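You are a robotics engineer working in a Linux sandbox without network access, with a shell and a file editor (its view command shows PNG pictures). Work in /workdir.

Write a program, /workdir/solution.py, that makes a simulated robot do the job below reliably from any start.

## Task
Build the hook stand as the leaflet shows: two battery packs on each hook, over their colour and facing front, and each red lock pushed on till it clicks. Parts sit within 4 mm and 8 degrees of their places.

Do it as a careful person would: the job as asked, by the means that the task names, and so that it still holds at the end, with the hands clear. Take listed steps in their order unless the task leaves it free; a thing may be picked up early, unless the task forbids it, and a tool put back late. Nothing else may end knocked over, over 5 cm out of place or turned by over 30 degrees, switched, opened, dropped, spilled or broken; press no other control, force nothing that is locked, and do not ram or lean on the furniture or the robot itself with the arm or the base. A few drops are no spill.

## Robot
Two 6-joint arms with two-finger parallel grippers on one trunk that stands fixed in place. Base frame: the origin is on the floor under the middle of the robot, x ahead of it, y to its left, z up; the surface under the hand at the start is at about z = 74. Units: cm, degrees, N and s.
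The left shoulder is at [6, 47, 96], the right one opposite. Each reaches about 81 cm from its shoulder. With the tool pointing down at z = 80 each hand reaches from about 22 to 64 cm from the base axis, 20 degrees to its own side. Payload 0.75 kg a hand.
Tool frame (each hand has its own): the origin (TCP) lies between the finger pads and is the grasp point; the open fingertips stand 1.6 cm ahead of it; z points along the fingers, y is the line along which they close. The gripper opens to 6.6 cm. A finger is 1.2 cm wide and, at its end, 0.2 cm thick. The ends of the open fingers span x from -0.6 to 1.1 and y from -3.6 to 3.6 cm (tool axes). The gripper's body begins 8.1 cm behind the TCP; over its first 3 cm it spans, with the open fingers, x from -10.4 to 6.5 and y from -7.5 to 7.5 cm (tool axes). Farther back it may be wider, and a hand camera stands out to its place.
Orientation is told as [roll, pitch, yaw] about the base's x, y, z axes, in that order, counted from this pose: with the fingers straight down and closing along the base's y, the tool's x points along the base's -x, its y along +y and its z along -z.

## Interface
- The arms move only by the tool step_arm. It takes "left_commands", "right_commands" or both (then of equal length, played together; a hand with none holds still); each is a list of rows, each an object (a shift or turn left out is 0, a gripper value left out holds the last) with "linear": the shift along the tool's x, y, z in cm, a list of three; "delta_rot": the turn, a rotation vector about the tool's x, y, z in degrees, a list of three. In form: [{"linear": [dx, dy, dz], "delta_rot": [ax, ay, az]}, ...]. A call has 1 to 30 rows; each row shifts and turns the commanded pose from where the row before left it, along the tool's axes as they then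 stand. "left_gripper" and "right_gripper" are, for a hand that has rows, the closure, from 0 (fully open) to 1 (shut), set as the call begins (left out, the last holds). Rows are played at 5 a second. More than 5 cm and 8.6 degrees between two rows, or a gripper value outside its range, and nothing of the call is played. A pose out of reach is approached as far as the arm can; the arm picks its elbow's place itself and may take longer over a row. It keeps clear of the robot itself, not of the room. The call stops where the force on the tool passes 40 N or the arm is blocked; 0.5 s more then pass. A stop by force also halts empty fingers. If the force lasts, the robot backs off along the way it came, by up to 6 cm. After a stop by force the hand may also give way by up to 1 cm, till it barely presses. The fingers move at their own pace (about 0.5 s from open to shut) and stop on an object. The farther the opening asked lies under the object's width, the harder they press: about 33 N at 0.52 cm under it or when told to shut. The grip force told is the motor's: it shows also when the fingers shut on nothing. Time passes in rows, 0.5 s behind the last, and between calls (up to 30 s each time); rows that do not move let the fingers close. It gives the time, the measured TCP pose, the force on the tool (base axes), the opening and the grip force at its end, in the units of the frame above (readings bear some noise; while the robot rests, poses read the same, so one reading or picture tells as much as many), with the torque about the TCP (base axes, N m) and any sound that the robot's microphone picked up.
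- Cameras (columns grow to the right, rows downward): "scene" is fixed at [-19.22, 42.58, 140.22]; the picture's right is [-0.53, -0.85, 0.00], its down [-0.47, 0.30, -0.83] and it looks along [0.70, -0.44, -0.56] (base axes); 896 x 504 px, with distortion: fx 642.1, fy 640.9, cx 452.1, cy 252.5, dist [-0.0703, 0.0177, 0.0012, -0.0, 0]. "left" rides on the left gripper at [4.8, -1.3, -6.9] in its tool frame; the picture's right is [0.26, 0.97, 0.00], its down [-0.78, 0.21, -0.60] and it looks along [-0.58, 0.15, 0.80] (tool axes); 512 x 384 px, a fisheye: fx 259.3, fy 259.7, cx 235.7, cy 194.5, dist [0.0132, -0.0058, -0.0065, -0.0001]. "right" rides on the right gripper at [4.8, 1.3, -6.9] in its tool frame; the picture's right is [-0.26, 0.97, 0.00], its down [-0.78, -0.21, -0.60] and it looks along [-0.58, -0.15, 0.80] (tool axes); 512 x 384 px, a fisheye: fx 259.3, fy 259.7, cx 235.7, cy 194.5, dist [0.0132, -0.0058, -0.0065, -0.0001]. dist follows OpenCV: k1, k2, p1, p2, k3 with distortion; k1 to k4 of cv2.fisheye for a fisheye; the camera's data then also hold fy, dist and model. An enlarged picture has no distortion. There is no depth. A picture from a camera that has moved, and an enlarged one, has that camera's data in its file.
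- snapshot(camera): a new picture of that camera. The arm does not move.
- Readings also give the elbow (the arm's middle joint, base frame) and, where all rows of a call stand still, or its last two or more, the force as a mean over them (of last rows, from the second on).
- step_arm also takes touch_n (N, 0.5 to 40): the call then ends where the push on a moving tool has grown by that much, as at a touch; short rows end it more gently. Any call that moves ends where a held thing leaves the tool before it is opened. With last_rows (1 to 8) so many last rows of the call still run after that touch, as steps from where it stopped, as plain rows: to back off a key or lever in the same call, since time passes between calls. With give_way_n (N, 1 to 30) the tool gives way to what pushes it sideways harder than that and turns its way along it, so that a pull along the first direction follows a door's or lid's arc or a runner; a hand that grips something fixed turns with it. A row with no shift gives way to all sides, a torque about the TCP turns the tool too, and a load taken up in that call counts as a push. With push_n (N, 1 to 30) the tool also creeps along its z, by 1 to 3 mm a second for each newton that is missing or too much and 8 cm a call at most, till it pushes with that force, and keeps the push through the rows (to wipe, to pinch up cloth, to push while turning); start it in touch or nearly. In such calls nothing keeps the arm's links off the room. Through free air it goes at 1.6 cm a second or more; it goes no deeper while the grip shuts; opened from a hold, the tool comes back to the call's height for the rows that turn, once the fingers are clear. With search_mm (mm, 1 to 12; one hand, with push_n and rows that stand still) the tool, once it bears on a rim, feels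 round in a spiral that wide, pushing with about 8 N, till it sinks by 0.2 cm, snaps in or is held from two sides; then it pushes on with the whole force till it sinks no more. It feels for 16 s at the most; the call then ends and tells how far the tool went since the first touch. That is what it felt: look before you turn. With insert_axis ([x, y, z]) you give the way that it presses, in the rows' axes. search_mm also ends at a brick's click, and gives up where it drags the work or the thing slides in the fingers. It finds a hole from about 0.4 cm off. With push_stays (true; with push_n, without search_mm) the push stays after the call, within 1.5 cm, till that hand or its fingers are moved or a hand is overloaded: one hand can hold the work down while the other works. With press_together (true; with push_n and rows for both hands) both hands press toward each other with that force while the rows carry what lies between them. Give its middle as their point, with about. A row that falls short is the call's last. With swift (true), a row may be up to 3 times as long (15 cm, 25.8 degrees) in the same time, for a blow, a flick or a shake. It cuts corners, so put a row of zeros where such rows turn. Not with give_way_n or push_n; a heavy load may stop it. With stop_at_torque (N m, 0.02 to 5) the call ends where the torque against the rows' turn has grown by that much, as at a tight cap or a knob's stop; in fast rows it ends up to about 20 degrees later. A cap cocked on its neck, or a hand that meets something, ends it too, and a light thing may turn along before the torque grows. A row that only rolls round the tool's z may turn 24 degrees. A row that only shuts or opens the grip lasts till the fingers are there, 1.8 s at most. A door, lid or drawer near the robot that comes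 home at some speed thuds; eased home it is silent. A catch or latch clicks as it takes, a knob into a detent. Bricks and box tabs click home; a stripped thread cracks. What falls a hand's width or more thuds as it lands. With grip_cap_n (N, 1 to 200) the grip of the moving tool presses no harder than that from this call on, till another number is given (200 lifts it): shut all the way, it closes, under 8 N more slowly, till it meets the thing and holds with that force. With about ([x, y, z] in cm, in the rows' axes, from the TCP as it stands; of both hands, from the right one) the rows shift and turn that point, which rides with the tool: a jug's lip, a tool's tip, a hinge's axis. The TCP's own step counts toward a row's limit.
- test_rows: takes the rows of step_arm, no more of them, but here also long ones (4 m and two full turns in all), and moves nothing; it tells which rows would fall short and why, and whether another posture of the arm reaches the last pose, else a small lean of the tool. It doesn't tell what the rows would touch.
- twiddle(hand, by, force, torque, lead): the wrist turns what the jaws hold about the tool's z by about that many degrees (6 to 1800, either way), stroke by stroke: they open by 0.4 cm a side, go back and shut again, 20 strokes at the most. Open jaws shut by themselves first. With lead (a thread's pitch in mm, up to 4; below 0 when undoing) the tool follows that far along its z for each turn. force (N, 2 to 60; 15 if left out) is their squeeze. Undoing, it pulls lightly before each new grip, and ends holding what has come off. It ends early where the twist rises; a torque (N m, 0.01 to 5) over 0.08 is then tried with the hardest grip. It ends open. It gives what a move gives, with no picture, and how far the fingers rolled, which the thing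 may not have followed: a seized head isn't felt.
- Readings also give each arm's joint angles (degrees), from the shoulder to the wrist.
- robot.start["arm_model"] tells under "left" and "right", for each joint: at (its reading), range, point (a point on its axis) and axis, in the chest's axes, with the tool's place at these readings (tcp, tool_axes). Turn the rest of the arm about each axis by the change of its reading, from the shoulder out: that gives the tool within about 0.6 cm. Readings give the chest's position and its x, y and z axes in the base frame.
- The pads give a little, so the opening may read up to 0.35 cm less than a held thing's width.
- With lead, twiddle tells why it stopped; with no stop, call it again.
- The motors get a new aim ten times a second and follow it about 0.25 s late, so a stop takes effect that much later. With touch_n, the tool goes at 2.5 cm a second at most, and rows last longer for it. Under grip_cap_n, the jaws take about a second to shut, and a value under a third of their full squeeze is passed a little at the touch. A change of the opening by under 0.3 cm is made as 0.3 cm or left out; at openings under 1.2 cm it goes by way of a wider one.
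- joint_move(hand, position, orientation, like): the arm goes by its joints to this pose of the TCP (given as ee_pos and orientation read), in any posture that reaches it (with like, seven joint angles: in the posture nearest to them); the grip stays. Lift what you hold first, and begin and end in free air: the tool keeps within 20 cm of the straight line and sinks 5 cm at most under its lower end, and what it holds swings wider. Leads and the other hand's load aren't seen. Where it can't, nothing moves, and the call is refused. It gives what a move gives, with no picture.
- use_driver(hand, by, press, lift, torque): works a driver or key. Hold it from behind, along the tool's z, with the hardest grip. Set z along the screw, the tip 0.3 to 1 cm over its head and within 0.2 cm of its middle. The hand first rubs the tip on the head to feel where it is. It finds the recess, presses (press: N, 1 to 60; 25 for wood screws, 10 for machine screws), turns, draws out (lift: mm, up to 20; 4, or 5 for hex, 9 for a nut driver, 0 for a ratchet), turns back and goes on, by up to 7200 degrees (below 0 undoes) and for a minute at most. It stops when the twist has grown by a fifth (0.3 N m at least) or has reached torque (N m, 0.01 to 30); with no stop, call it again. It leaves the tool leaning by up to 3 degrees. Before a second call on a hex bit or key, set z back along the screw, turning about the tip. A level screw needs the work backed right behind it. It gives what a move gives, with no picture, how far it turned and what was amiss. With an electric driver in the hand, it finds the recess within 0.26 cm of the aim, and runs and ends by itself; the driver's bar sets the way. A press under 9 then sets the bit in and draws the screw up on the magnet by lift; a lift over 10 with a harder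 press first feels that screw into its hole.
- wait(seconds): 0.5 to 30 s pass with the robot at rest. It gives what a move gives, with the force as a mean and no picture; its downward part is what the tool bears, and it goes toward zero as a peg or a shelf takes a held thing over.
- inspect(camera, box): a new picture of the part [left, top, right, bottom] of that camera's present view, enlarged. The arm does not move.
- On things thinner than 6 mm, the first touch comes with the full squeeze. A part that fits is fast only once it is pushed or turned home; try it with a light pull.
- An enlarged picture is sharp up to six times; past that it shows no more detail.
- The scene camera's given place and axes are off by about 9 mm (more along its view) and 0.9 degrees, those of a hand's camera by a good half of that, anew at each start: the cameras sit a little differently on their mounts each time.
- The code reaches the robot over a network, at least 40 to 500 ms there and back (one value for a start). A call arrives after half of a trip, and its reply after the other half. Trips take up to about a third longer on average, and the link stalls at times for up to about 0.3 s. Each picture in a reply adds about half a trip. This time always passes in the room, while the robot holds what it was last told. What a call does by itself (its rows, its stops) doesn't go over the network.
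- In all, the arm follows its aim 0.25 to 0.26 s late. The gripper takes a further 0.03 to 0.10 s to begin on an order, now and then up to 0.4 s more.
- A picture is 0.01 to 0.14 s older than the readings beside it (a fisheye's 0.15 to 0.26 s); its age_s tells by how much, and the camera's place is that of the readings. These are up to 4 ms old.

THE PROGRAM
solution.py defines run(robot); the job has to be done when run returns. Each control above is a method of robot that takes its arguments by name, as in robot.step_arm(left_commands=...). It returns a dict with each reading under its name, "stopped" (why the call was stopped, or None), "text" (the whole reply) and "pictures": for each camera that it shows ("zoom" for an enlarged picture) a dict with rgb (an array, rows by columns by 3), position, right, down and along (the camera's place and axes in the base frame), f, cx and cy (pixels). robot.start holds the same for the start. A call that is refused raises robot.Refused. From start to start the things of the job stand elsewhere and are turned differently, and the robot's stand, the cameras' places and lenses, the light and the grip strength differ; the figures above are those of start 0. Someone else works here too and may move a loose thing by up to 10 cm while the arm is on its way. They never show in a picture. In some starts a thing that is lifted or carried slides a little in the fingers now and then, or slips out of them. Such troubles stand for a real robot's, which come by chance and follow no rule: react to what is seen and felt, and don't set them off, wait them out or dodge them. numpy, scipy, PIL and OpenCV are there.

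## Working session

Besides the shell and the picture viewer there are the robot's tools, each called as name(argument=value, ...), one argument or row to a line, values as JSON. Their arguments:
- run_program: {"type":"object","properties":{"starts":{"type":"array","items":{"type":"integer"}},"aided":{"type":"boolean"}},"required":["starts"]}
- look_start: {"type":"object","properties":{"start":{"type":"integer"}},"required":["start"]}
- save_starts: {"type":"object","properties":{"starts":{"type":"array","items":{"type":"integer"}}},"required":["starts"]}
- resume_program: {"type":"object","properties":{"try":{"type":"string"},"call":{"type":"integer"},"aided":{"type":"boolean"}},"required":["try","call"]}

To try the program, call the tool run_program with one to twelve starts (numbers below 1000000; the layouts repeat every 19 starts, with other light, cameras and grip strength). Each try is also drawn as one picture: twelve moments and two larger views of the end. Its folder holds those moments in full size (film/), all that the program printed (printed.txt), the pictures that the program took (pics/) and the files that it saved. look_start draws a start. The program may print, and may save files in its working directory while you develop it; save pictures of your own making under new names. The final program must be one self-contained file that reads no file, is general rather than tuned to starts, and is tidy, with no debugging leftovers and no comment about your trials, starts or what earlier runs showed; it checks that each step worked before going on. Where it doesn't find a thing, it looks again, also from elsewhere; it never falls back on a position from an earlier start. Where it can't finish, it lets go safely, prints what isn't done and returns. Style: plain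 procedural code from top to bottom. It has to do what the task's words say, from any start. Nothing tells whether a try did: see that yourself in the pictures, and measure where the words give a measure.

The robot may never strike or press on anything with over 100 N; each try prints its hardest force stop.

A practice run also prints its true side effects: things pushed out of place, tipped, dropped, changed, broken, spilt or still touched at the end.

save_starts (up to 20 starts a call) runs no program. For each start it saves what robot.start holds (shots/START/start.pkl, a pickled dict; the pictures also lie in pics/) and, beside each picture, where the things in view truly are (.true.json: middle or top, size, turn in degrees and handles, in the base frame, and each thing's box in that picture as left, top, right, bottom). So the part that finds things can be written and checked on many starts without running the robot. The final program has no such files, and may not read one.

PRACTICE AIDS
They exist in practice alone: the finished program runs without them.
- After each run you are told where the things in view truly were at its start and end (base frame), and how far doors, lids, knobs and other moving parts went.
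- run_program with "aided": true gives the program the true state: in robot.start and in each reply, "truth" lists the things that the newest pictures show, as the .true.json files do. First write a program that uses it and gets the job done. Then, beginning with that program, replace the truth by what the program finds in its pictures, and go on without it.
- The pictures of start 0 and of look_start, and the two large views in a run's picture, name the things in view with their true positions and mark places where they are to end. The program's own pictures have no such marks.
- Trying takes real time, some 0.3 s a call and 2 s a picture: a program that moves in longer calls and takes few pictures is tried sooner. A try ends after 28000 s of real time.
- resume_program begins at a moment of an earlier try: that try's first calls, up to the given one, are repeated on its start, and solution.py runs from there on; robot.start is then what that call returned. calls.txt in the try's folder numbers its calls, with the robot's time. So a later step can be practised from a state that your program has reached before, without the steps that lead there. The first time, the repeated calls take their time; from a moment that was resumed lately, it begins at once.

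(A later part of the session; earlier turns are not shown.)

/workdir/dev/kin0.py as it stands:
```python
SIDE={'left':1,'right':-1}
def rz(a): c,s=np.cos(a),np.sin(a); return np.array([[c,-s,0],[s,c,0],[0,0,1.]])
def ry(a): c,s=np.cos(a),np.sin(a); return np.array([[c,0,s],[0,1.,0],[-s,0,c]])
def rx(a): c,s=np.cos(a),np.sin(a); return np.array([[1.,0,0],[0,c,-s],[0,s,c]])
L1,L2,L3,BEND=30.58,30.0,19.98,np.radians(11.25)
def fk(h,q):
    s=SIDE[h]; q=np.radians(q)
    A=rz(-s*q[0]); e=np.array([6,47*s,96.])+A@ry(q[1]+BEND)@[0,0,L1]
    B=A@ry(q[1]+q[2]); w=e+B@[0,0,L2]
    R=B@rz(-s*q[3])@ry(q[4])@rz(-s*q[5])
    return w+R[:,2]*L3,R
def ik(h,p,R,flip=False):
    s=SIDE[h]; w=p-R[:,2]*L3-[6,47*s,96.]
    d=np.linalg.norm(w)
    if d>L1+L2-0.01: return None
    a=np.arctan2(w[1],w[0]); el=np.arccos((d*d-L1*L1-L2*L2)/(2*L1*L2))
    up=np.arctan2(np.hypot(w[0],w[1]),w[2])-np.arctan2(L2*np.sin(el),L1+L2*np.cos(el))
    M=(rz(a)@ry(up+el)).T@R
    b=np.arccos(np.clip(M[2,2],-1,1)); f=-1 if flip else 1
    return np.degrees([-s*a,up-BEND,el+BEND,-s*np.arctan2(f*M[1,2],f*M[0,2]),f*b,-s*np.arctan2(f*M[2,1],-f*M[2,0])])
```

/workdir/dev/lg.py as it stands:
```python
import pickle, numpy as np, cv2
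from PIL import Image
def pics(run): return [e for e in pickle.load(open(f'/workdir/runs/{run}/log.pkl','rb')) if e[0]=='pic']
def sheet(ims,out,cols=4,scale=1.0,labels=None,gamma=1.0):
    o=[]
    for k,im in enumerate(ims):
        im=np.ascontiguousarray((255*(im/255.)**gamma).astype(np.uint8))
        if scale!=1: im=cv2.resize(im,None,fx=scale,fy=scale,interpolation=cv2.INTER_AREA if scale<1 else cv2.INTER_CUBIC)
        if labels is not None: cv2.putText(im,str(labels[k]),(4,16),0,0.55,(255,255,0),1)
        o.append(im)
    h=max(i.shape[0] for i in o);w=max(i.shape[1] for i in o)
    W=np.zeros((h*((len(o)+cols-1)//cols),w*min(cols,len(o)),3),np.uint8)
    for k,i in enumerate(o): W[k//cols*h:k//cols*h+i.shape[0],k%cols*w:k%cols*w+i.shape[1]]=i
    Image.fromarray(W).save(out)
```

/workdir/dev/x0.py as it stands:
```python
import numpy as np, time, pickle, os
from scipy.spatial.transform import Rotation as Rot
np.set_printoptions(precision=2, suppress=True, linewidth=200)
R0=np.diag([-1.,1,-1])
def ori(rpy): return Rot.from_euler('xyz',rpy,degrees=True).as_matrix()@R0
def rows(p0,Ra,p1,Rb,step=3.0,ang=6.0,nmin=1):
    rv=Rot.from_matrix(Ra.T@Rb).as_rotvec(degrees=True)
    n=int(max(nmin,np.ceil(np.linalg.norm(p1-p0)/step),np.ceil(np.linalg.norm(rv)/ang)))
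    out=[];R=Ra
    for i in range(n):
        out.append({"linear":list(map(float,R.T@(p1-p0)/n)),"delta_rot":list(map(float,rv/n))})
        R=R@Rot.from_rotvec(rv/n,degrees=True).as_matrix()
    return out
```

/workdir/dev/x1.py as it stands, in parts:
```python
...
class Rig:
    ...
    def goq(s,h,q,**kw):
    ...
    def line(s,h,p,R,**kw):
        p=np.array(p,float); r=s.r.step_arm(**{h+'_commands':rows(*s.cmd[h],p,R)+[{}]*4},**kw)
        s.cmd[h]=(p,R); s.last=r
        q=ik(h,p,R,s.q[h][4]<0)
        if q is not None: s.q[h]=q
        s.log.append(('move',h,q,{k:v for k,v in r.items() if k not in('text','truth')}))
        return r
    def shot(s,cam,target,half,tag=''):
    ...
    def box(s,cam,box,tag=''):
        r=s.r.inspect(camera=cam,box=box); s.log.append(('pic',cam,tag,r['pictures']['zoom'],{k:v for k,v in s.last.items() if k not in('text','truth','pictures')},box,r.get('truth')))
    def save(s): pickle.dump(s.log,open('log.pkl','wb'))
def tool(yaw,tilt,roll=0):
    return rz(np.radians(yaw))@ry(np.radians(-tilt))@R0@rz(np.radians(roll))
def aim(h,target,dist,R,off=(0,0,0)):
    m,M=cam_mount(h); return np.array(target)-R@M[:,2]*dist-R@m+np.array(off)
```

View /tmp/a.png

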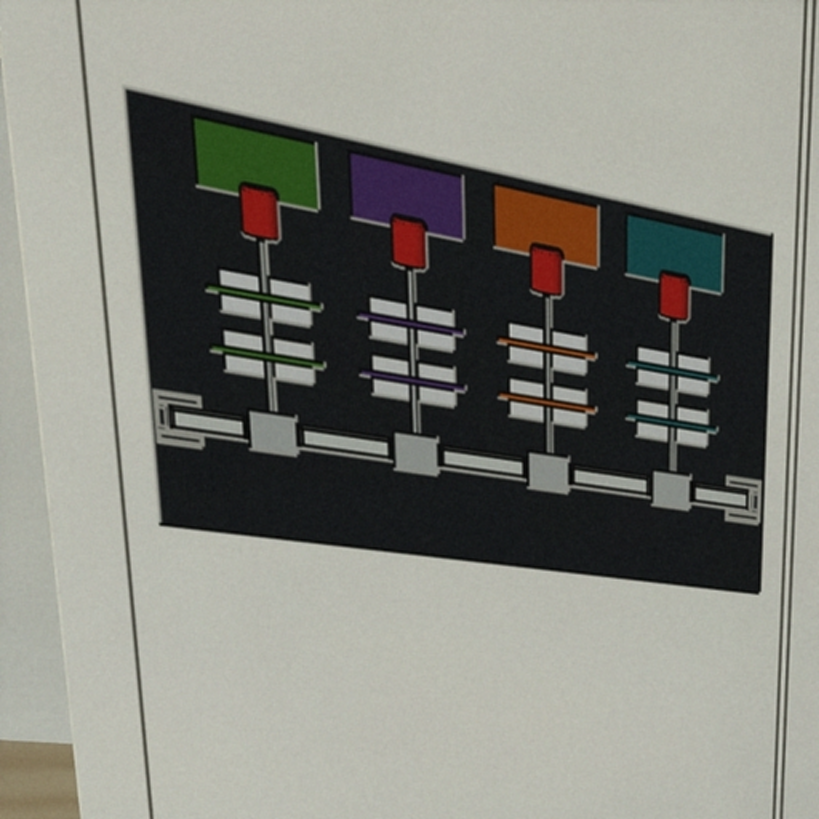

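```bash
cd /workdir/dev; python -c "
from lg import *
P=pics('006_start17'); im=P[28][3]['rgb']
src=np.float32([[125.5,89],[773,234],[759.5,593],[160.5,523]]); src=(src+.5)/1.6-.5
S=30
# plate: front edge on top; y=-17 at left
dst=np.float32([[0,0],[34,0],[34,16.95],[0,16.95]])*S+20
H=cv2.getPerspectiveTransform(src,dst)
o=cv2.warpPerspective(im,H,(34*S+40,17*S+40),flags=cv2.INTER_CUBIC)
for k in range(-12,5):
    y=int(round((k+12.45)*S+20)); cv2.line(o,(0,y),(18,y),(255,0,0),1); cv2.putText(o,str(k),(22,y+4),0,.4,(255,255,0),1)
Image.fromarray(o).save('/tmp/a.png')
for yy in (-11.1,-3.7,3.7,11.1):
  for dy in (0.45,2.0):
    c=int((17+yy+dy)*S+20); pr=o[:,c-2:c+3].astype(float).mean(1); g=np.abs(np.diff(cv2.GaussianBlur(pr,(1,0),0.1,sigmaY=1),axis=0)).sum(1)
    pk=[i for i in range(25,len(g)-25) if g[i]>12 and g[i]>=g[i-3:i+4].max()]
    print(yy,dy,[round((i+.5-20)/S-12.45,2) for i in pk])
"
```

```text
-11.1 0.45 [-11.93, -9.97, -9.73, -7.87, -7.73, -6.3, -5.7, -5.33, -4.6, -3.9, -3.3, -2.93, -2.2, -0.77, 0.93]
-11.1 2.0 [-11.93, -9.47, -9.3, -6.3, -5.7, -5.3, -4.6, -3.9, -3.33, -2.93, -2.2, -0.5, -0.27, 0.3, 0.43, 0.6]
-3.7 0.45 [-11.93, -9.93, -9.7, -7.83, -7.7, -6.3, -5.7, -5.3, -4.6, -3.9, -3.3, -2.9, -2.2, -0.77, 0.93]
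-3.7 2.0 [-11.9, -9.43, -9.3, -6.3, -5.7, -5.3, -4.6, -3.9, -3.3, -2.9, -2.2, -0.47, -0.27, 0.3, 0.43, 0.6]
3.7 0.45 [-11.9, -9.9, -9.7, -7.83, -7.7, -6.27, -5.7, -5.3, -4.6, -3.9, -3.3, -2.9, -2.2, -0.73, 0.9]
3.7 2.0 [-11.9, -9.43, -9.27, -6.27, -5.7, -5.3, -4.57, -3.9, -3.3, -2.9, -2.2, -0.47, -0.27, 0.27, 0.43, 0.6]
11.1 0.45 [-11.87, -9.9, -9.7, -7.83, -7.67, -6.27, -5.7, -5.3, -4.6, -3.9, -3.3, -2.9, -2.2, -0.73, 0.9]
11.1 2.0 [-11.87, -9.27, -6.27, -5.7, -5.3, -4.57, -3.87, -3.3, -2.9, -2.2, -0.47, -0.27, 0.27, 0.43, 0.6]
```

View /tmp/a.png

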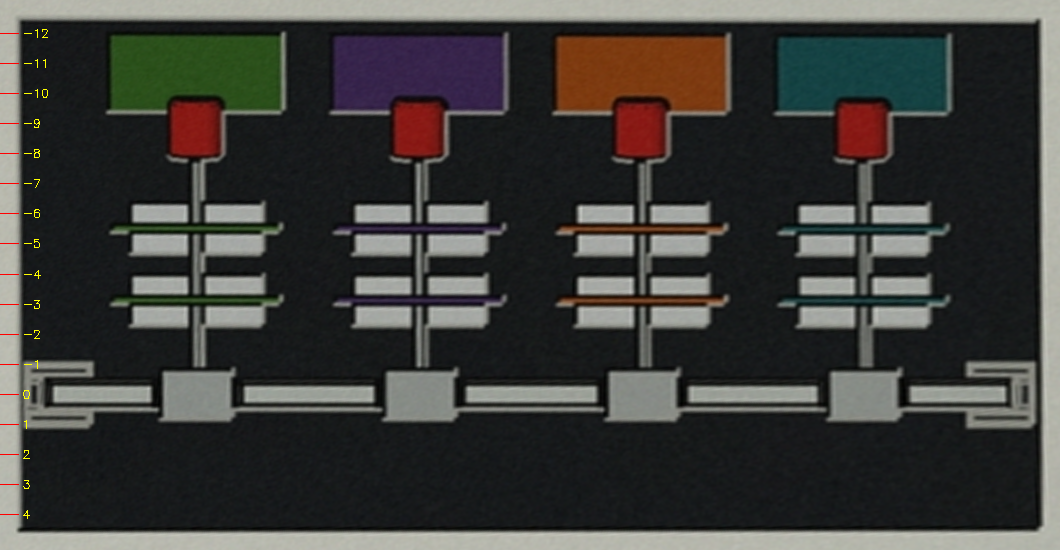

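```bash
cd /workdir
cat > /tmp/t.py <<'E'
import pickle
exec(open('dev/x0.py').read()); exec(open('dev/kin0.py').read())
np.set_printoptions(precision=3)
def T_(h,q): p,R=fk(h,q); T=np.eye(4); T[:3,:3]=R; T[:3,3]=p; return T
def jac(h,q):
    p,R=fk(h,q); J=np.zeros((6,6))
    for j in range(6):
        p2,R2=fk(h,q+np.eye(6)[j]*1e-3); J[:,j]=np.r_[(p2-p)/100,Rot.from_matrix(R2@R.T).as_rotvec()]/np.radians(1e-3)
    return J
for s in (17,2,14):
    L=pickle.load(open(f'runs/006_start{s}/log.pkl','rb'))
    if s==17: print({k:v for k,v in L[5][3].items() if 'pict' not in k} if L[5][0]=='move' else [e[3] for e in L if e[0]=='move'][3])
    for h in SIDE:
        E=[];Tq=[];Q=[];dd=[]
        for e in L:
            if e[0]=='move' and e[1]==h and e[2] is not None:
                r=e[3]; q=ik(h,np.array(r[h+'_ee_pos']),ori(r[h+'_orientation']))
                if q is None: continue
                E.append(q-e[2]); Tq.append(jac(h,q).T@np.r_[r[h+'_contact_force'],r[h+'_moment']]); Q.append(q); dd.append(q-np.delete(r[h+'_joint angles'],2))
        E,Tq=np.array(E),np.array(Tq)
        print(s,h,len(E),'ik-read',np.mean(dd,0),np.std(dd,0))
        for j in range(6):
            A=np.c_[np.radians(E[:,j]),np.ones(len(E))]; c=np.linalg.lstsq(A,Tq[:,j],rcond=None)[0]
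            print('   j',j,'k %.1f off %.2f res %.3f'%(c[0],c[1],np.std(A@c-Tq[:,j])),'err pct',np.percentile(E[:,j],[5,25,50,75,95]),'tq',np.percentile(Tq[:,j],[5,25,50,75,95]))
E
python /tmp/t.py
```

```text
{'stopped': None, 'clock': 11.8, 'left_ee_pos': [40.17, 37.48, 106.7], 'left_orientation': [0.1, 1.2, -0.1], 'left_contact_force': [0.6, 1.0, -0.7], 'left_mean force': [-0.37, 0.33, 0.12], 'left_moment': [0.02, -0.04, -0.01], 'left_gripper_width': 6.6, 'left_gripper_force': 0.1, 'left_joint angles': [15.4, -0.1, 0.0, 88.9, 0.3, 92.5, 15.3], 'left_elbow': [11.7, 45.39, 126.03], 'right_ee_pos': [39.34, -39.67, 87.25], 'right_orientation': [1.5, 0.7, 29.7], 'right_contact_force': [-0.7, -0.3, -1.6], 'right_mean force': [0.03, 0.34, -1.73], 'right_moment': [-0.02, -0.04, -0.03], 'right_gripper_width': 6.6, 'right_gripper_force': 0.0, 'right_joint angles': [11.7, 8.4, 0.0, 117.6, 1.5, 55.3, -19.0], 'right_elbow': [15.99, -44.91, 124.8], "right joints allow a turn about the tool's z of": [190.0, -150.0], 'chest position': [0.01, 0.0, 96.0], 'chest axes': [[1.0, 0.0, 0.0], [0.0, 1.0, 0.0], [0.0, 0.0, 1.0]], 'pictures': {}}
17 left 33 ik-read [-0.001 -0.027  0.009 -0.018  0.015  0.047] [0.038 0.04  0.049 0.072 0.057 0.083]
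   j 0 k 32.4 off 0.03 res 0.260 err pct [-0.375 -0.138  0.015  0.209  0.422] tq [-0.349 -0.135  0.046  0.203  0.511]
   j 1 k 21.3 off -0.05 res 0.343 err pct [-0.303  0.088  0.443  0.763  1.449] tq [-0.369 -0.122  0.05   0.427  0.794]
   j 2 k 79.7 off -0.21 res 0.491 err pct [-0.437 -0.169  0.174  0.654  0.808] tq [-1.121 -0.655 -0.084  0.785  1.065]
   j 3 k -0.1 off 0.04 res 0.117 err pct [-1.201 -0.962 -0.546 -0.262  0.18 ] tq [-0.15  -0.052  0.037  0.135  0.225]
   j 4 k 17.7 off 0.00 res 0.488 err pct [-0.326 -0.125 -0.045  0.154  0.378] tq [-0.727 -0.389  0.073  0.434  0.724]
   j 5 k 2.4 off -0.00 res 0.031 err pct [-0.461 -0.179  0.098  0.484  0.816] tq [-0.043 -0.028  0.     0.035  0.06 ]
17 right 51 ik-read [ 0.007 -0.027  0.007 -0.013  0.007  0.06 ] [0.041 0.039 0.052 0.07  0.07  0.078]
   j 0 k 16.4 off 0.04 res 0.205 err pct [-0.858 -0.447 -0.293  0.041  0.291] tq [-0.385 -0.233 -0.029  0.149  0.317]
   j 1 k 1.2 off 0.18 res 0.394 err pct [-0.837 -0.55  -0.036  0.481  0.982] tq [-0.464 -0.126  0.19   0.444  0.819]
   j 2 k 94.2 off -0.64 res 0.573 err pct [-0.219  0.063  0.459  0.88   1.173] tq [-1.182 -0.74   0.242  0.982  1.562]
   j 3 k 0.3 off -0.02 res 0.103 err pct [-0.113  0.418  0.809  1.285  1.902] tq [-0.165 -0.105 -0.036  0.068  0.149]
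   j 4 k -5.0 off 0.03 res 0.592 err pct [-0.634 -0.379 -0.166 -0.042  0.205] tq [-0.728 -0.485 -0.096  0.592  0.974]
   j 5 k 1.3 off 0.01 res 0.041 err pct [-1.749 -0.89  -0.552 -0.218  0.421] tq [-0.078 -0.033  0.003  0.035  0.056]
2 left 30 ik-read [ 0.009 -0.031  0.014 -0.022 -0.025  0.067] [0.041 0.05  0.049 0.05  0.061 0.061]
   j 0 k 49.7 off 0.03 res 0.237 err pct [-0.282 -0.219 -0.06   0.185  0.326] tq [-0.402 -0.201 -0.026  0.217  0.509]
   j 1 k 20.1 off -0.09 res 0.367 err pct [-0.302 -0.014  0.487  0.919  1.595] tq [-0.514 -0.225  0.117  0.425  0.752]
   j 2 k -15.0 off -0.12 res 0.831 err pct [-1.696 -0.883 -0.516 -0.349  0.241] tq [-0.842 -0.679 -0.356  0.957  1.402]
   j 3 k 2.5 off 0.02 res 0.132 err pct [-0.524 -0.317 -0.096  0.159  0.824] tq [-0.19  -0.079  0.029  0.098  0.231]
   j 4 k 33.1 off -0.11 res 0.613 err pct [-0.087  0.1    0.386  0.626  1.368] tq [-0.66  -0.504 -0.02   0.855  1.261]
   j 5 k 3.0 off 0.00 res 0.029 err pct [-0.514 -0.201 -0.019  0.2    0.42 ] tq [-0.05  -0.018  0.005  0.029  0.048]
2 right 30 ik-read [ 0.003 -0.029  0.034 -0.01  -0.035  0.03 ] [0.044 0.041 0.049 0.075 0.057 0.076]
   j 0 k 17.9 off 0.14 res 0.359 err pct [-0.67  -0.428 -0.024  0.144  0.312] tq [-0.529 -0.11   0.097  0.355  0.628]
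   j 1 k 17.5 off 0.21 res 0.369 err pct [-0.768 -0.5   -0.098  0.335  0.725] tq [-0.264 -0.099  0.115  0.469  0.821]
   j 2 k 65.4 off -0.17 res 0.759 err pct [-0.279 -0.048  0.309  0.795  1.051] tq [-1.112 -0.746  0.417  1.094  1.59 ]
   j 3 k -0.7 off -0.01 res 0.113 err pct [-0.169  0.23   0.562  0.816  1.354] tq [-0.198 -0.077 -0.032  0.069  0.157]
   j 4 k 46.6 off 0.09 res 0.559 err pct [-0.337 -0.053  0.148  0.355  0.557] tq [-0.685 -0.256  0.139  0.624  1.249]
   j 5 k 0.5 off 0.00 res 0.024 err pct [-0.803 -0.6   -0.286 -0.057  0.225] tq [-0.04  -0.016  0.009  0.016  0.032]
14 left 30 ik-read [ 0.009 -0.032  0.018 -0.052 -0.011  0.074] [0.033 0.047 0.071 0.07  0.059 0.07 ]
   j 0 k 19.7 off -0.06 res 0.342 err pct [-0.186 -0.092  0.151  0.456  0.611] tq [-0.533 -0.208  0.01   0.235  0.58 ]
   j 1 k 20.2 off 0.05 res 0.484 err pct [-0.236 -0.045  0.424  0.954  1.416] tq [-0.521 -0.109  0.234  0.5    0.993]
   j 2 k 38.6 off 0.11 res 0.730 err pct [-0.89  -0.417  0.183  0.518  0.7  ] tq [-1.177 -0.527  0.045  0.782  1.334]
   j 3 k 0.7 off 0.03 res 0.101 err pct [-0.866 -0.674 -0.405 -0.237  0.595] tq [-0.146 -0.039  0.033  0.109  0.165]
   j 4 k 11.8 off 0.03 res 0.577 err pct [-0.408 -0.095  0.138  0.394  0.678] tq [-0.696 -0.41   0.022  0.482  1.051]
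   j 5 k 2.2 off -0.00 res 0.029 err pct [-0.318 -0.122  0.189  0.438  0.878] tq [-0.043 -0.014  0.008  0.031  0.062]
14 right 30 ik-read [ 0.001 -0.036  0.003 -0.009  0.004  0.062] [0.055 0.049 0.041 0.059 0.055 0.069]
   j 0 k -1.9 off 0.02 res 0.205 err pct [-0.601 -0.275 -0.024  0.17   0.313] tq [-0.302 -0.15   0.03   0.131  0.406]
   j 1 k 16.2 off 0.13 res 0.285 err pct [-0.655 -0.546 -0.326 -0.009  0.316] tq [-0.346 -0.18   0.007  0.327  0.546]
   j 2 k 73.0 off -0.43 res 0.548 err pct [-0.333 -0.105  0.127  0.664  1.056] tq [-1.077 -0.803 -0.337  0.678  1.301]
   j 3 k 8.6 off -0.07 res 0.112 err pct [-0.2    0.048  0.397  0.542  1.048] tq [-0.218 -0.058 -0.021  0.085  0.16 ]
   j 4 k 14.6 off -0.01 res 0.443 err pct [-0.507 -0.395 -0.279 -0.064  0.269] tq [-0.581 -0.434 -0.094  0.225  0.691]
   j 5 k 2.5 off 0.02 res 0.042 err pct [-0.893 -0.369 -0.02   0.225  0.434] tq [-0.066 -0.025  0.021  0.05   0.073]
```

```bash
cd /workdir; cat > dev/e1.py <<'E'
def rpy(R): return list(map(float,Rot.from_matrix(R@R0.T).as_euler('xyz',degrees=True)))
def run(robot):
    g=Rig(robot); rng=np.random.default_rng(1); out=[]
    def strip(r): return {k:v for k,v in r.items() if k not in('truth','pictures')}
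    for pi,(p,yaw,tilt) in enumerate((((40,22,100),0,10),((52,14,102),0,55),((58,14,102),-35,75))):
        Q={}
        for h in SIDE:
            s=SIDE[h]; R=tool(s*yaw,tilt); P=np.array(p)*[1,s,1.]; q=ik(h,P,R); Q[h]=q
            r=robot.joint_move(hand=h,position=list(map(float,P)),orientation=rpy(R),like=list(map(float,np.insert(q,2,0))))
            g.cmd[h]=(P,R); g.q[h]=q; out.append(('jm',h,q,strip(r)))
            if pi==0: print(r['text'][:600])
        q0={h:Q[h].copy() for h in SIDE}; d={h:rng.choice([-1,1],6) for h in SIDE}
        for k in range(70):
            kw={}; still=[2,4,1,4][k//6%4]
            for h in SIDE:
                d[h]=np.where((rng.random(6)<0.2)|((Q[h]-q0[h])*d[h]>3),-d[h],d[h])
                Q[h]=Q[h]+d[h]*rng.choice([0,.1,.2,.3,.5,.8,1.3],6)
                b=fk(h,Q[h]); kw[h+'_commands']=rows(*g.cmd[h],*b,step=4.9,ang=8.5)+[{}]*still; g.cmd[h]=b
            r=robot.step_arm(**kw); out.append(('step',{h:Q[h].copy() for h in SIDE},still,strip(r)))
            if k%10==9: r=robot.wait(seconds=2); out.append(('wait',{h:Q[h].copy() for h in SIDE},0,strip(r)))
        g.q=dict(Q)
    pickle.dump(out,open('fr.pkl','wb'))
    g.goq('left',ik('left',np.array([35,25,105.]),tool(0,10))); g.goq('right',ik('right',np.array([35,-25,105.]),tool(0,10)))
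    for roll,cl in ((0,0),(0,1),(90,0),(90,1),(-90,.5),(160,0)):
        R=tool(0,0,roll); q=ik('right',np.array([33,-8,97.]),R)
        g.goq('right',q,right_gripper=cl)
        if roll==0 and cl==0:
            Rl=tool(-90,53); g.goq('left',ik('left',aim('left',[33,-8,101.],24,Rl),Rl))
        g.box('left',[40,20,440,384],'grip'); g.shot('left',[33,-8,100.],7,'finger'); g.box('right',[60,100,420,384],'own')
    g.save()
E
cat dev/x0.py dev/kin0.py dev/x1.py > solution.py; echo 'def aim(h,target,dist,R,off=(0,0,0)):
    m,M=cam_mount(h); return np.array(target)-R@M[:,2]*dist-R@m+np.array(off)' >> solution.py; cat dev/e1.py >> solution.py
python - <<'E'
exec(open('/workdir/solution.py').read())
for p,yaw,tilt in (((40,22,100),0,10),((52,14,102),0,55),((58,14,102),-35,75)): print(ik('left',np.array(p,float),tool(yaw,tilt)))
for roll in (0,90,-90,160): print(ik('right',np.array([33,-8,97.]),tool(0,0,roll)))
Rl=tool(-90,53); print(aim('left',[33,-8,101.],24,Rl),ik('left',aim('left',[33,-8,101.],24,Rl),Rl))
E
```

```text
[39.31  7.68 92.39 -6.63 72.27 40.91]
[ 48.08  19.58  87.48 -57.53  46.25  79.95]
[  31.21   20.74   98.74  165.64   14.9  -167.08]
[55.3  24.11 73.47  0.   82.42 55.3 ]
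[ 55.3   24.11  73.47   0.    82.42 145.3 ]
[ 55.3   24.11  73.47   0.    82.42 -34.7 ]
[  55.3    24.11   73.47    0.     82.42 -144.7 ]
[ 30.59   7.33 101.17] [ 43.96   1.86 112.96  61.39  40.91 -86.16]
```

```bash
cd /workdir; sed -i 's/((58,14,102),-35,75)/((58,12,100),-35,42)/' dev/e1.py solution.py
```

```text
(no output)
```

run_program(
  starts=[18,5],
)

```text
start 18: the program ran to its end; ended at 388 s after 265 calls; force stops 0; side effects: none; picture: runs/007_start18/film.png
truly, at the start (base frame, cm): notched crossbar middle [41.6, -3.5, 76.3], turned -97.0 degrees; display hook middle [65.3, -17.2, 79.5], turned -90.0 degrees; battery pack middle [69.3, 44.5, 79.5], turned -90.0 degrees; battery pack middle [58.3, 27.3, 79.5], turned -90.0 degrees; display hook middle [65.3, -23.0, 79.5], turned -90.0 degrees; battery pack middle [69.3, 35.9, 79.5], turned -90.0 degrees; battery pack middle [47.3, 44.5, 79.5], turned -90.0 degrees; display hook middle [65.3, -28.8, 79.5], turned -90.0 degrees; battery pack middle [58.3, 35.9, 79.5], turned -90.0 degrees; battery pack middle [47.3, 27.3, 79.5], turned -90.0 degrees; display hook middle [65.3, -34.6, 79.5], turned -90.0 degrees; battery pack middle [69.3, 27.3, 79.5], turned -90.0 degrees; battery pack middle [58.3, 44.5, 79.5], turned -90.0 degrees; stop lock middle [52.3, -17.2, 75.7], turned -90.0 degrees; stop lock middle [52.3, -23.0, 75.7], turned -90.0 degrees; stop lock middle [52.3, -28.8, 75.7], turned -90.0 degrees
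truly, at the end (base frame, cm): notched crossbar middle [41.6, -3.5, 76.3], turned -97.0 degrees; display hook middle [65.3, -17.2, 79.5], turned -90.0 degrees; battery pack middle [69.3, 44.5, 79.5], turned -90.0 degrees; battery pack middle [58.3, 27.3, 79.5], turned -90.0 degrees; display hook middle [65.3, -23.0, 79.5], turned -90.0 degrees; battery pack middle [69.3, 35.9, 79.5], turned -90.0 degrees; battery pack middle [47.3, 44.5, 79.5], turned -90.0 degrees; display hook middle [65.3, -28.8, 79.5], turned -90.0 degrees; battery pack middle [58.3, 35.9, 79.5], turned -90.0 degrees; battery pack middle [47.3, 27.3, 79.5], turned -90.0 degrees; display hook middle [65.3, -34.6, 79.5], turned -90.0 degrees; battery pack middle [69.3, 27.3, 79.5], turned -90.0 degrees; battery pack middle [58.3, 44.5, 79.5], turned -90.0 degrees; stop lock middle [52.3, -17.2, 75.7], turned -90.0 degrees; stop lock middle [52.3, -23.0, 75.7], turned -90.0 degrees; stop lock middle [52.3, -28.8, 75.7], turned -90.0 degrees
clock: 1.2
left_ee_pos: [39.95, 22.13, 99.7]
left_orientation: [0.3, -9.4, -0.2]
left_contact_force: [0.5, 0.1, 0.6]
left_moment: [0.01, 0.05, -0.05]
left_gripper_width: 6.6
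left_gripper_force: 0.1
left_joint angles: [39.1, 8.0, 0.0, 92.5, -6.4, 72.5, 40.5]
left_elbow: [13.78, 40.7, 124.9]
right_ee_pos: [38.56, -62.39, 96.31]
right_orientation: [0.6, 1.7, -0.1]
right_contact_force: [-0.6, 0.1, -0.5]
right_moment: [-0.05, -0.02, -0.04]
right_gripper_width: 6.6
right_gripper_force: 0.0
right_joint angles: [-25.2, 4.1, 0.0, 103.8, -0.1, 73.9, -25.1]
right_elbow: [13.31, -50.39, 125.49]
chest posi
clock: 3.2
left_ee_pos: [39.95, 22.13, 99.65]
left_orientation: [0.3, -9.4, -0.2]
left_contact_force: [1.0, -0.7, 1.0]
left_moment: [0.01, 0.04, -0.01]
left_gripper_width: 6.6
left_gripper_force: 0.0
left_joint angles: [39.1, 8.0, 0.0, 92.6, -6.4, 72.4, 40.5]
left_elbow: [13.8, 40.59, 124.88]
right_ee_pos: [39.68, -22.43, 99.12]
right_orientation: [-1.1, -8.7, 0.3]
right_contact_force: [-1.3, -1.9, -0.8]
right_moment: [-0.01, 0.04, 0.07]
right_gripper_width: 6.6
right_gripper_force: 0.2
right_joint angles: [39.2, 8.1, 0.0, 93.4, -6.7, 72.5, 40.6]
right_elbow: [13.91, -40.59, 124.9]
chest posit

start 5: the program ran to its end; ended at 429 s after 265 calls; force stops 0; side effects: none; picture: runs/007_start5/film.png
truly, at the start (base frame, cm): notched crossbar middle [40.8, 5.0, 76.3], turned -90.0 degrees; display hook middle [60.3, -17.2, 79.5], turned -90.0 degrees; battery pack middle [64.3, 44.5, 79.5], turned -90.0 degrees; battery pack middle [53.3, 27.3, 79.5], turned -90.0 degrees; display hook middle [60.3, -23.0, 79.5], turned -90.0 degrees; battery pack middle [64.3, 35.9, 79.5], turned -90.0 degrees; battery pack middle [42.3, 44.5, 79.5], turned -90.0 degrees; display hook middle [60.3, -28.8, 79.5], turned -90.0 degrees; battery pack middle [53.3, 35.9, 79.5], turned -90.0 degrees; battery pack middle [42.3, 27.3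, 79.5], turned -90.0 degrees; display hook middle [60.3, -34.6, 79.5], turned -90.0 degrees; battery pack middle [64.3, 27.3, 79.5], turned -90.0 degrees; battery pack middle [53.3, 44.5, 79.5], turned -90.0 degrees; stop lock middle [47.3, -17.2, 75.7], turned -90.0 degrees; stop lock middle [47.3, -23.0, 75.7], turned -90.0 degrees; stop lock middle [47.3, -28.8, 75.7], turned -90.0 degrees
truly, at the end (base frame, cm): notched crossbar middle [40.8, 5.0, 76.3], turned -90.0 degrees; display hook middle [60.3, -17.2, 79.5], turned -90.0 degrees; battery pack middle [64.3, 44.5, 79.5], turned -90.0 degrees; battery pack middle [53.3, 27.3, 79.5], turned -90.0 degrees; display hook middle [60.3, -23.0, 79.5], turned -90.0 degrees; battery pack middle [64.3, 35.9, 79.5], turned -90.0 degrees; battery pack middle [42.3, 44.5, 79.5], turned -90.0 degrees; display hook middle [60.3, -28.8, 79.5], turned -90.0 degrees; battery pack middle [53.3, 35.9, 79.5], turned -90.0 degrees; battery pack middle [42.3, 27.3, 79.5], turned -90.0 degrees; display hook middle [60.3, -34.6, 79.5], turned -90.0 degrees; battery pack middle [64.3, 27.3, 79.5], turned -90.0 degrees; battery pack middle [53.3, 44.5, 79.5], turned -90.0 degrees; stop lock middle [47.3, -17.2, 75.7], turned -90.0 degrees; stop lock middle [47.3, -23.0, 75.7], turned -90.0 degrees; stop lock middle [47.3, -28.8, 75.7], turned -90.0 degrees
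clock: 1.5
left_ee_pos: [39.56, 22.29, 99.12]
left_orientation: [0.9, -8.6, -0.6]
left_contact_force: [-2.1, 2.4, 0.0]
left_moment: [0.04, 0.06, -0.03]
left_gripper_width: 6.6
left_gripper_force: 0.2
left_joint angles: [39.2, 8.1, 0.0, 93.4, -6.3, 72.6, 40.3]
left_elbow: [13.8, 40.6, 124.89]
right_ee_pos: [28.76, -0.48, 103.97]
right_orientation: [-0.9, 0.5, 0.6]
right_contact_force: [1.8, 4.3, 1.8]
right_moment: [-0.03, 0.0, 0.01]
right_gripper_width: 6.6
right_gripper_force: 0.2
right_joint angles: [63.9, 38.2, 0.0, 36.2, 0.1, 106.7, 63.3]
right_elbow: [16.21, -26.1, 115.9]
chest position: [
clock: 3.5
left_ee_pos: [39.66, 22.26, 99.22]
left_orientation: [0.9, -8.7, -0.3]
left_contact_force: [-0.7, 2.5, 0.4]
left_moment: [0.02, 0.02, 0.01]
left_gripper_width: 6.6
left_gripper_force: 0.1
left_joint angles: [39.3, 8.1, 0.0, 93.2, -6.4, 72.6, 40.6]
left_elbow: [13.88, 40.6, 124.91]
right_ee_pos: [39.95, -21.85, 98.86]
right_orientation: [-1.1, -8.5, -0.1]
right_contact_force: [2.6, 3.2, 0.5]
right_moment: [0.03, 0.08, -0.07]
right_gripper_width: 6.6
right_gripper_force: 0.0
right_joint angles: [39.4, 9.4, 0.0, 92.2, -6.5, 72.7, 41.2]
right_elbow: [14.29, -40.2, 124.61]
chest position
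```

```bash
cd /workdir; cat > /tmp/t.py <<'E'
import pickle
exec(open('dev/x0.py').read()); exec(open('dev/kin0.py').read())
import matplotlib
E
python -c "import matplotlib" ; cat > dev/fr.py <<'E'
import pickle,cv2
exec(open('/workdir/dev/x0.py').read()); exec(open('/workdir/dev/kin0.py').read())
def load(s,h):
    out=pickle.load(open(f'/workdir/runs/007_start{s}/fr.pkl','rb')); C=[];M=[];K=[];T=[]
    for kind,Q,still,r in out:
        if kind=='jm':
            if Q!=h: continue
            c=still
        else: c=Q[h]
        q=ik(h,np.array(r[h+'_ee_pos']),ori(r[h+'_orientation'])); q=(q+np.delete(r[h+'_joint angles'],2))/2
        C.append(c);M.append(q);K.append(kind if kind!='step' else still);T.append(r['clock'])
    return np.array(C),np.array(M),K,np.array(T)
if __name__=='__main__':
    W=np.full((6*170,1500,3),255,np.uint8)
    C,M,K,T=load(18,'left'); print(np.diff(T)[:30],K[:30])
    seg=np.cumsum([k=='jm' for k in K])
    for j in range(6):
        base=np.array([C[seg==g][0,j] for g in seg])
        for A,col in ((C,(0,0,255)),(M,(255,0,0))):
            P=np.c_[np.arange(len(C))*6.3,170*j+85-(A[:,j]-base)*19].astype(np.int32); cv2.polylines(W,[P],False,col,1,cv2.LINE_AA)
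    cv2.imwrite('/tmp/a.png',W)
E
python dev/fr.py
```

```text
[3.2 1.1 1.2 1.2 1.1 1.2 1.6 1.5 1.6 1.6 2.5 1.6 1.6 1.  0.9 1.  1.  0.9 1.  1.6 1.5 2.6 1.6 1.5 1.6 1.6 1.1 1.2 1.2 1.2] ['jm', 2, 2, 2, 2, 2, 2, 4, 4, 4, 4, 'wait', 4, 4, 1, 1, 1, 1, 1, 1, 4, 4, 'wait', 4, 4, 4, 4, 2, 2, 2]Traceback (most recent call last):
  File "<string>", line 1, in <module>
    import matplotlib
ModuleNotFoundError: No module named 'matplotlib'
```

View /tmp/a.png

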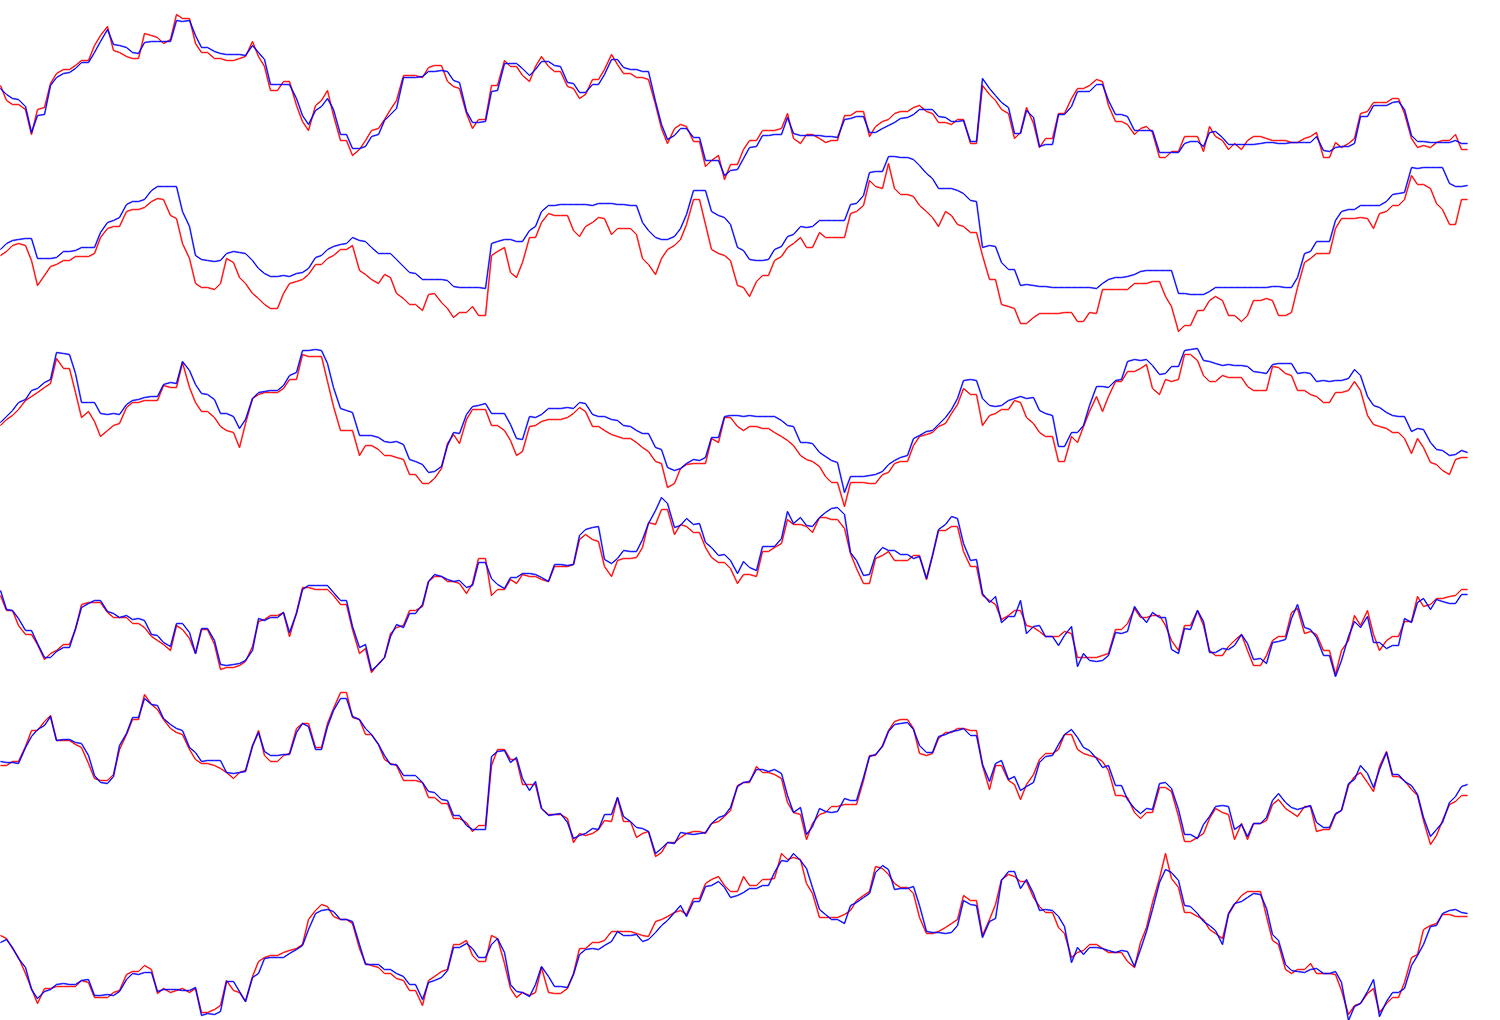

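```bash
cd /workdir; cat > /tmp/t.py <<'E'
import sys; sys.path.insert(0,'dev')
from fr import *
from scipy.optimize import least_squares
def grav(h,q):
    def U(q):
        a=np.radians(q); p,R=fk(h,q); w=p-R[:,2]*L3; e=96+L1*np.cos(a[1]+BEND)
        return 0.8*(96+e)/2+0.7*(e+w[2])/2+0.9*(w+R[:,2]*8.5-R[:,0]*1.5)[2]
    return -np.array([(U(q+np.eye(6)[j]*.01)-U(q))/np.radians(.01) for j in range(6)])*0.0981
for s in (18,5):
  for h in SIDE:
    C,M,K,T=load(s,h); seg=np.cumsum([k=='jm' for k in K]); print(s,h,'dt',np.median(np.diff(T)))
    for g in (1,2,3):
        I=np.nonzero(seg==g)[0][2:]; o=[]
        for j in range(6):
            def res(x):
                b,w,tau=x; e=M[I-1,j]-C[I,j]-b
                return np.clip(e,-w,w)*np.exp(-tau*(T[I]-T[I-1]))+C[I,j]+b-M[I,j]
            r=least_squares(res,[np.mean(M[I,j]-C[I,j]),.3,.05],loss='soft_l1',f_scale=.05); o.append('%5.2f %.2f %5.2f (%.2f)'%(*r.x,r.fun.std()))
        print('  ',' | '.join(o),grav(h,M[I[0]])[1:])
E
python /tmp/t.py; cd dev; python -c "
from lg import *
P=pics('007_start18'); sheet([e[3]['rgb'] for e in P if e[2]=='finger'],'/tmp/a.png',3,1,gamma=.55); sheet([e[3]['rgb'] for e in P if e[2]=='grip'],'/tmp/b.png',3,1,gamma=.55)"
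```

```text
18 left dt 1.5
    0.02 0.31  0.03 (0.08) |  1.00 0.68  0.04 (0.07) |  0.55 0.48  0.13 (0.10) |  0.08 0.09 -0.30 (0.10) |  0.03 0.13 -0.11 (0.13) |  0.02 0.16 -0.04 (0.13) [ 5.81  3.79  0.17  0.18 -0.  ]
   -0.01 0.30  0.04 (0.07) |  1.23 0.75  0.03 (0.07) |  0.51 0.36  0.09 (0.12) |  0.29 0.08 -0.31 (0.20) |  0.08 0.28  0.63 (0.18) |  0.02 0.34  0.14 (0.25) [ 7.08  3.93  0.49  0.1  -0.  ]
   -0.00 0.27 -0.02 (0.07) |  1.26 0.81  0.02 (0.06) |  0.65 0.45  0.07 (0.14) | -0.09 0.02 -0.85 (0.26) |  0.19 0.06 -0.41 (0.19) |  0.06 0.16  0.05 (0.25) [ 8.1   4.21 -0.01  0.59  0.  ]
18 right dt 1.5
   -0.02 0.40  0.04 (0.07) |  0.91 0.66  0.03 (0.08) |  0.57 0.56  0.13 (0.07) |  0.03 0.11 -0.04 (0.13) |  0.07 0.10 -0.18 (0.13) | -0.07 0.33  0.06 (0.15) [ 5.79  3.79  0.16  0.18 -0.  ]
   -0.05 0.33  0.02 (0.06) |  1.03 0.71  0.02 (0.06) |  0.64 0.50  0.06 (0.12) |  0.32 0.11  0.03 (0.21) |  0.06 0.03 -0.54 (0.17) | -0.16 0.41  0.20 (0.22) [ 7.05  3.95  0.48  0.12 -0.  ]
    0.03 0.32  0.02 (0.07) |  1.25 0.82  0.03 (0.07) |  0.75 0.46  0.11 (0.13) | -0.07 0.04 -0.50 (0.19) |  0.17 0.03 -0.60 (0.19) | -0.03 0.34  0.18 (0.18) [ 8.13  4.19 -0.02  0.57 -0.  ]
5 left dt 1.6999999999999886
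   -0.01 0.26 -0.01 (0.09) |  1.06 0.64  0.02 (0.08) |  0.50 0.45  0.12 (0.15) |  0.11 0.08 -0.04 (0.12) |  0.02 0.13  0.12 (0.17) | -0.02 0.34  0.05 (0.12) [ 5.82  3.78  0.17  0.17 -0.  ]
   -0.02 0.26  0.01 (0.08) |  1.26 0.76  0.04 (0.06) |  0.50 0.46  0.15 (0.13) |  0.37 0.09 -0.23 (0.19) |  0.05 0.04 -0.40 (0.17) | -0.08 0.89  0.91 (0.21) [ 7.08  3.93  0.49  0.11 -0.01]
   -0.05 0.21 -0.02 (0.07) |  1.33 0.85  0.03 (0.07) |  0.71 0.46  0.08 (0.17) | -0.01 0.09 -0.11 (0.21) |  0.21 0.10 -0.18 (0.21) | -0.12 0.32  0.04 (0.23) [ 8.11  4.2  -0.01  0.58  0.  ]
5 right dt 1.6999999999999886
   -0.00 0.26  0.04 (0.08) |  0.96 0.64  0.01 (0.08) |  0.56 0.42  0.06 (0.11) |  0.05 0.07 -0.13 (0.14) |  0.11 0.05 -0.34 (0.13) | -0.03 0.36  0.03 (0.15) [ 5.87  3.78  0.16  0.17 -0.  ]
   -0.06 0.22  0.01 (0.07) |  1.06 0.68  0.02 (0.07) |  0.63 0.40  0.13 (0.13) |  0.38 1.06  0.71 (0.19) | -0.02 0.13  0.07 (0.15) | -0.12 0.26  0.08 (0.22) [ 7.06  3.94  0.48  0.12 -0.  ]
    0.03 0.17 -0.08 (0.10) |  1.24 0.82  0.02 (0.07) |  0.77 0.39  0.04 (0.18) | -0.05 0.45  0.95 (0.21) |  0.05 0.08 -0.46 (0.20) | -0.07 0.36  0.15 (0.23) [ 8.13  4.2  -0.02  0.58 -0.  ]
```

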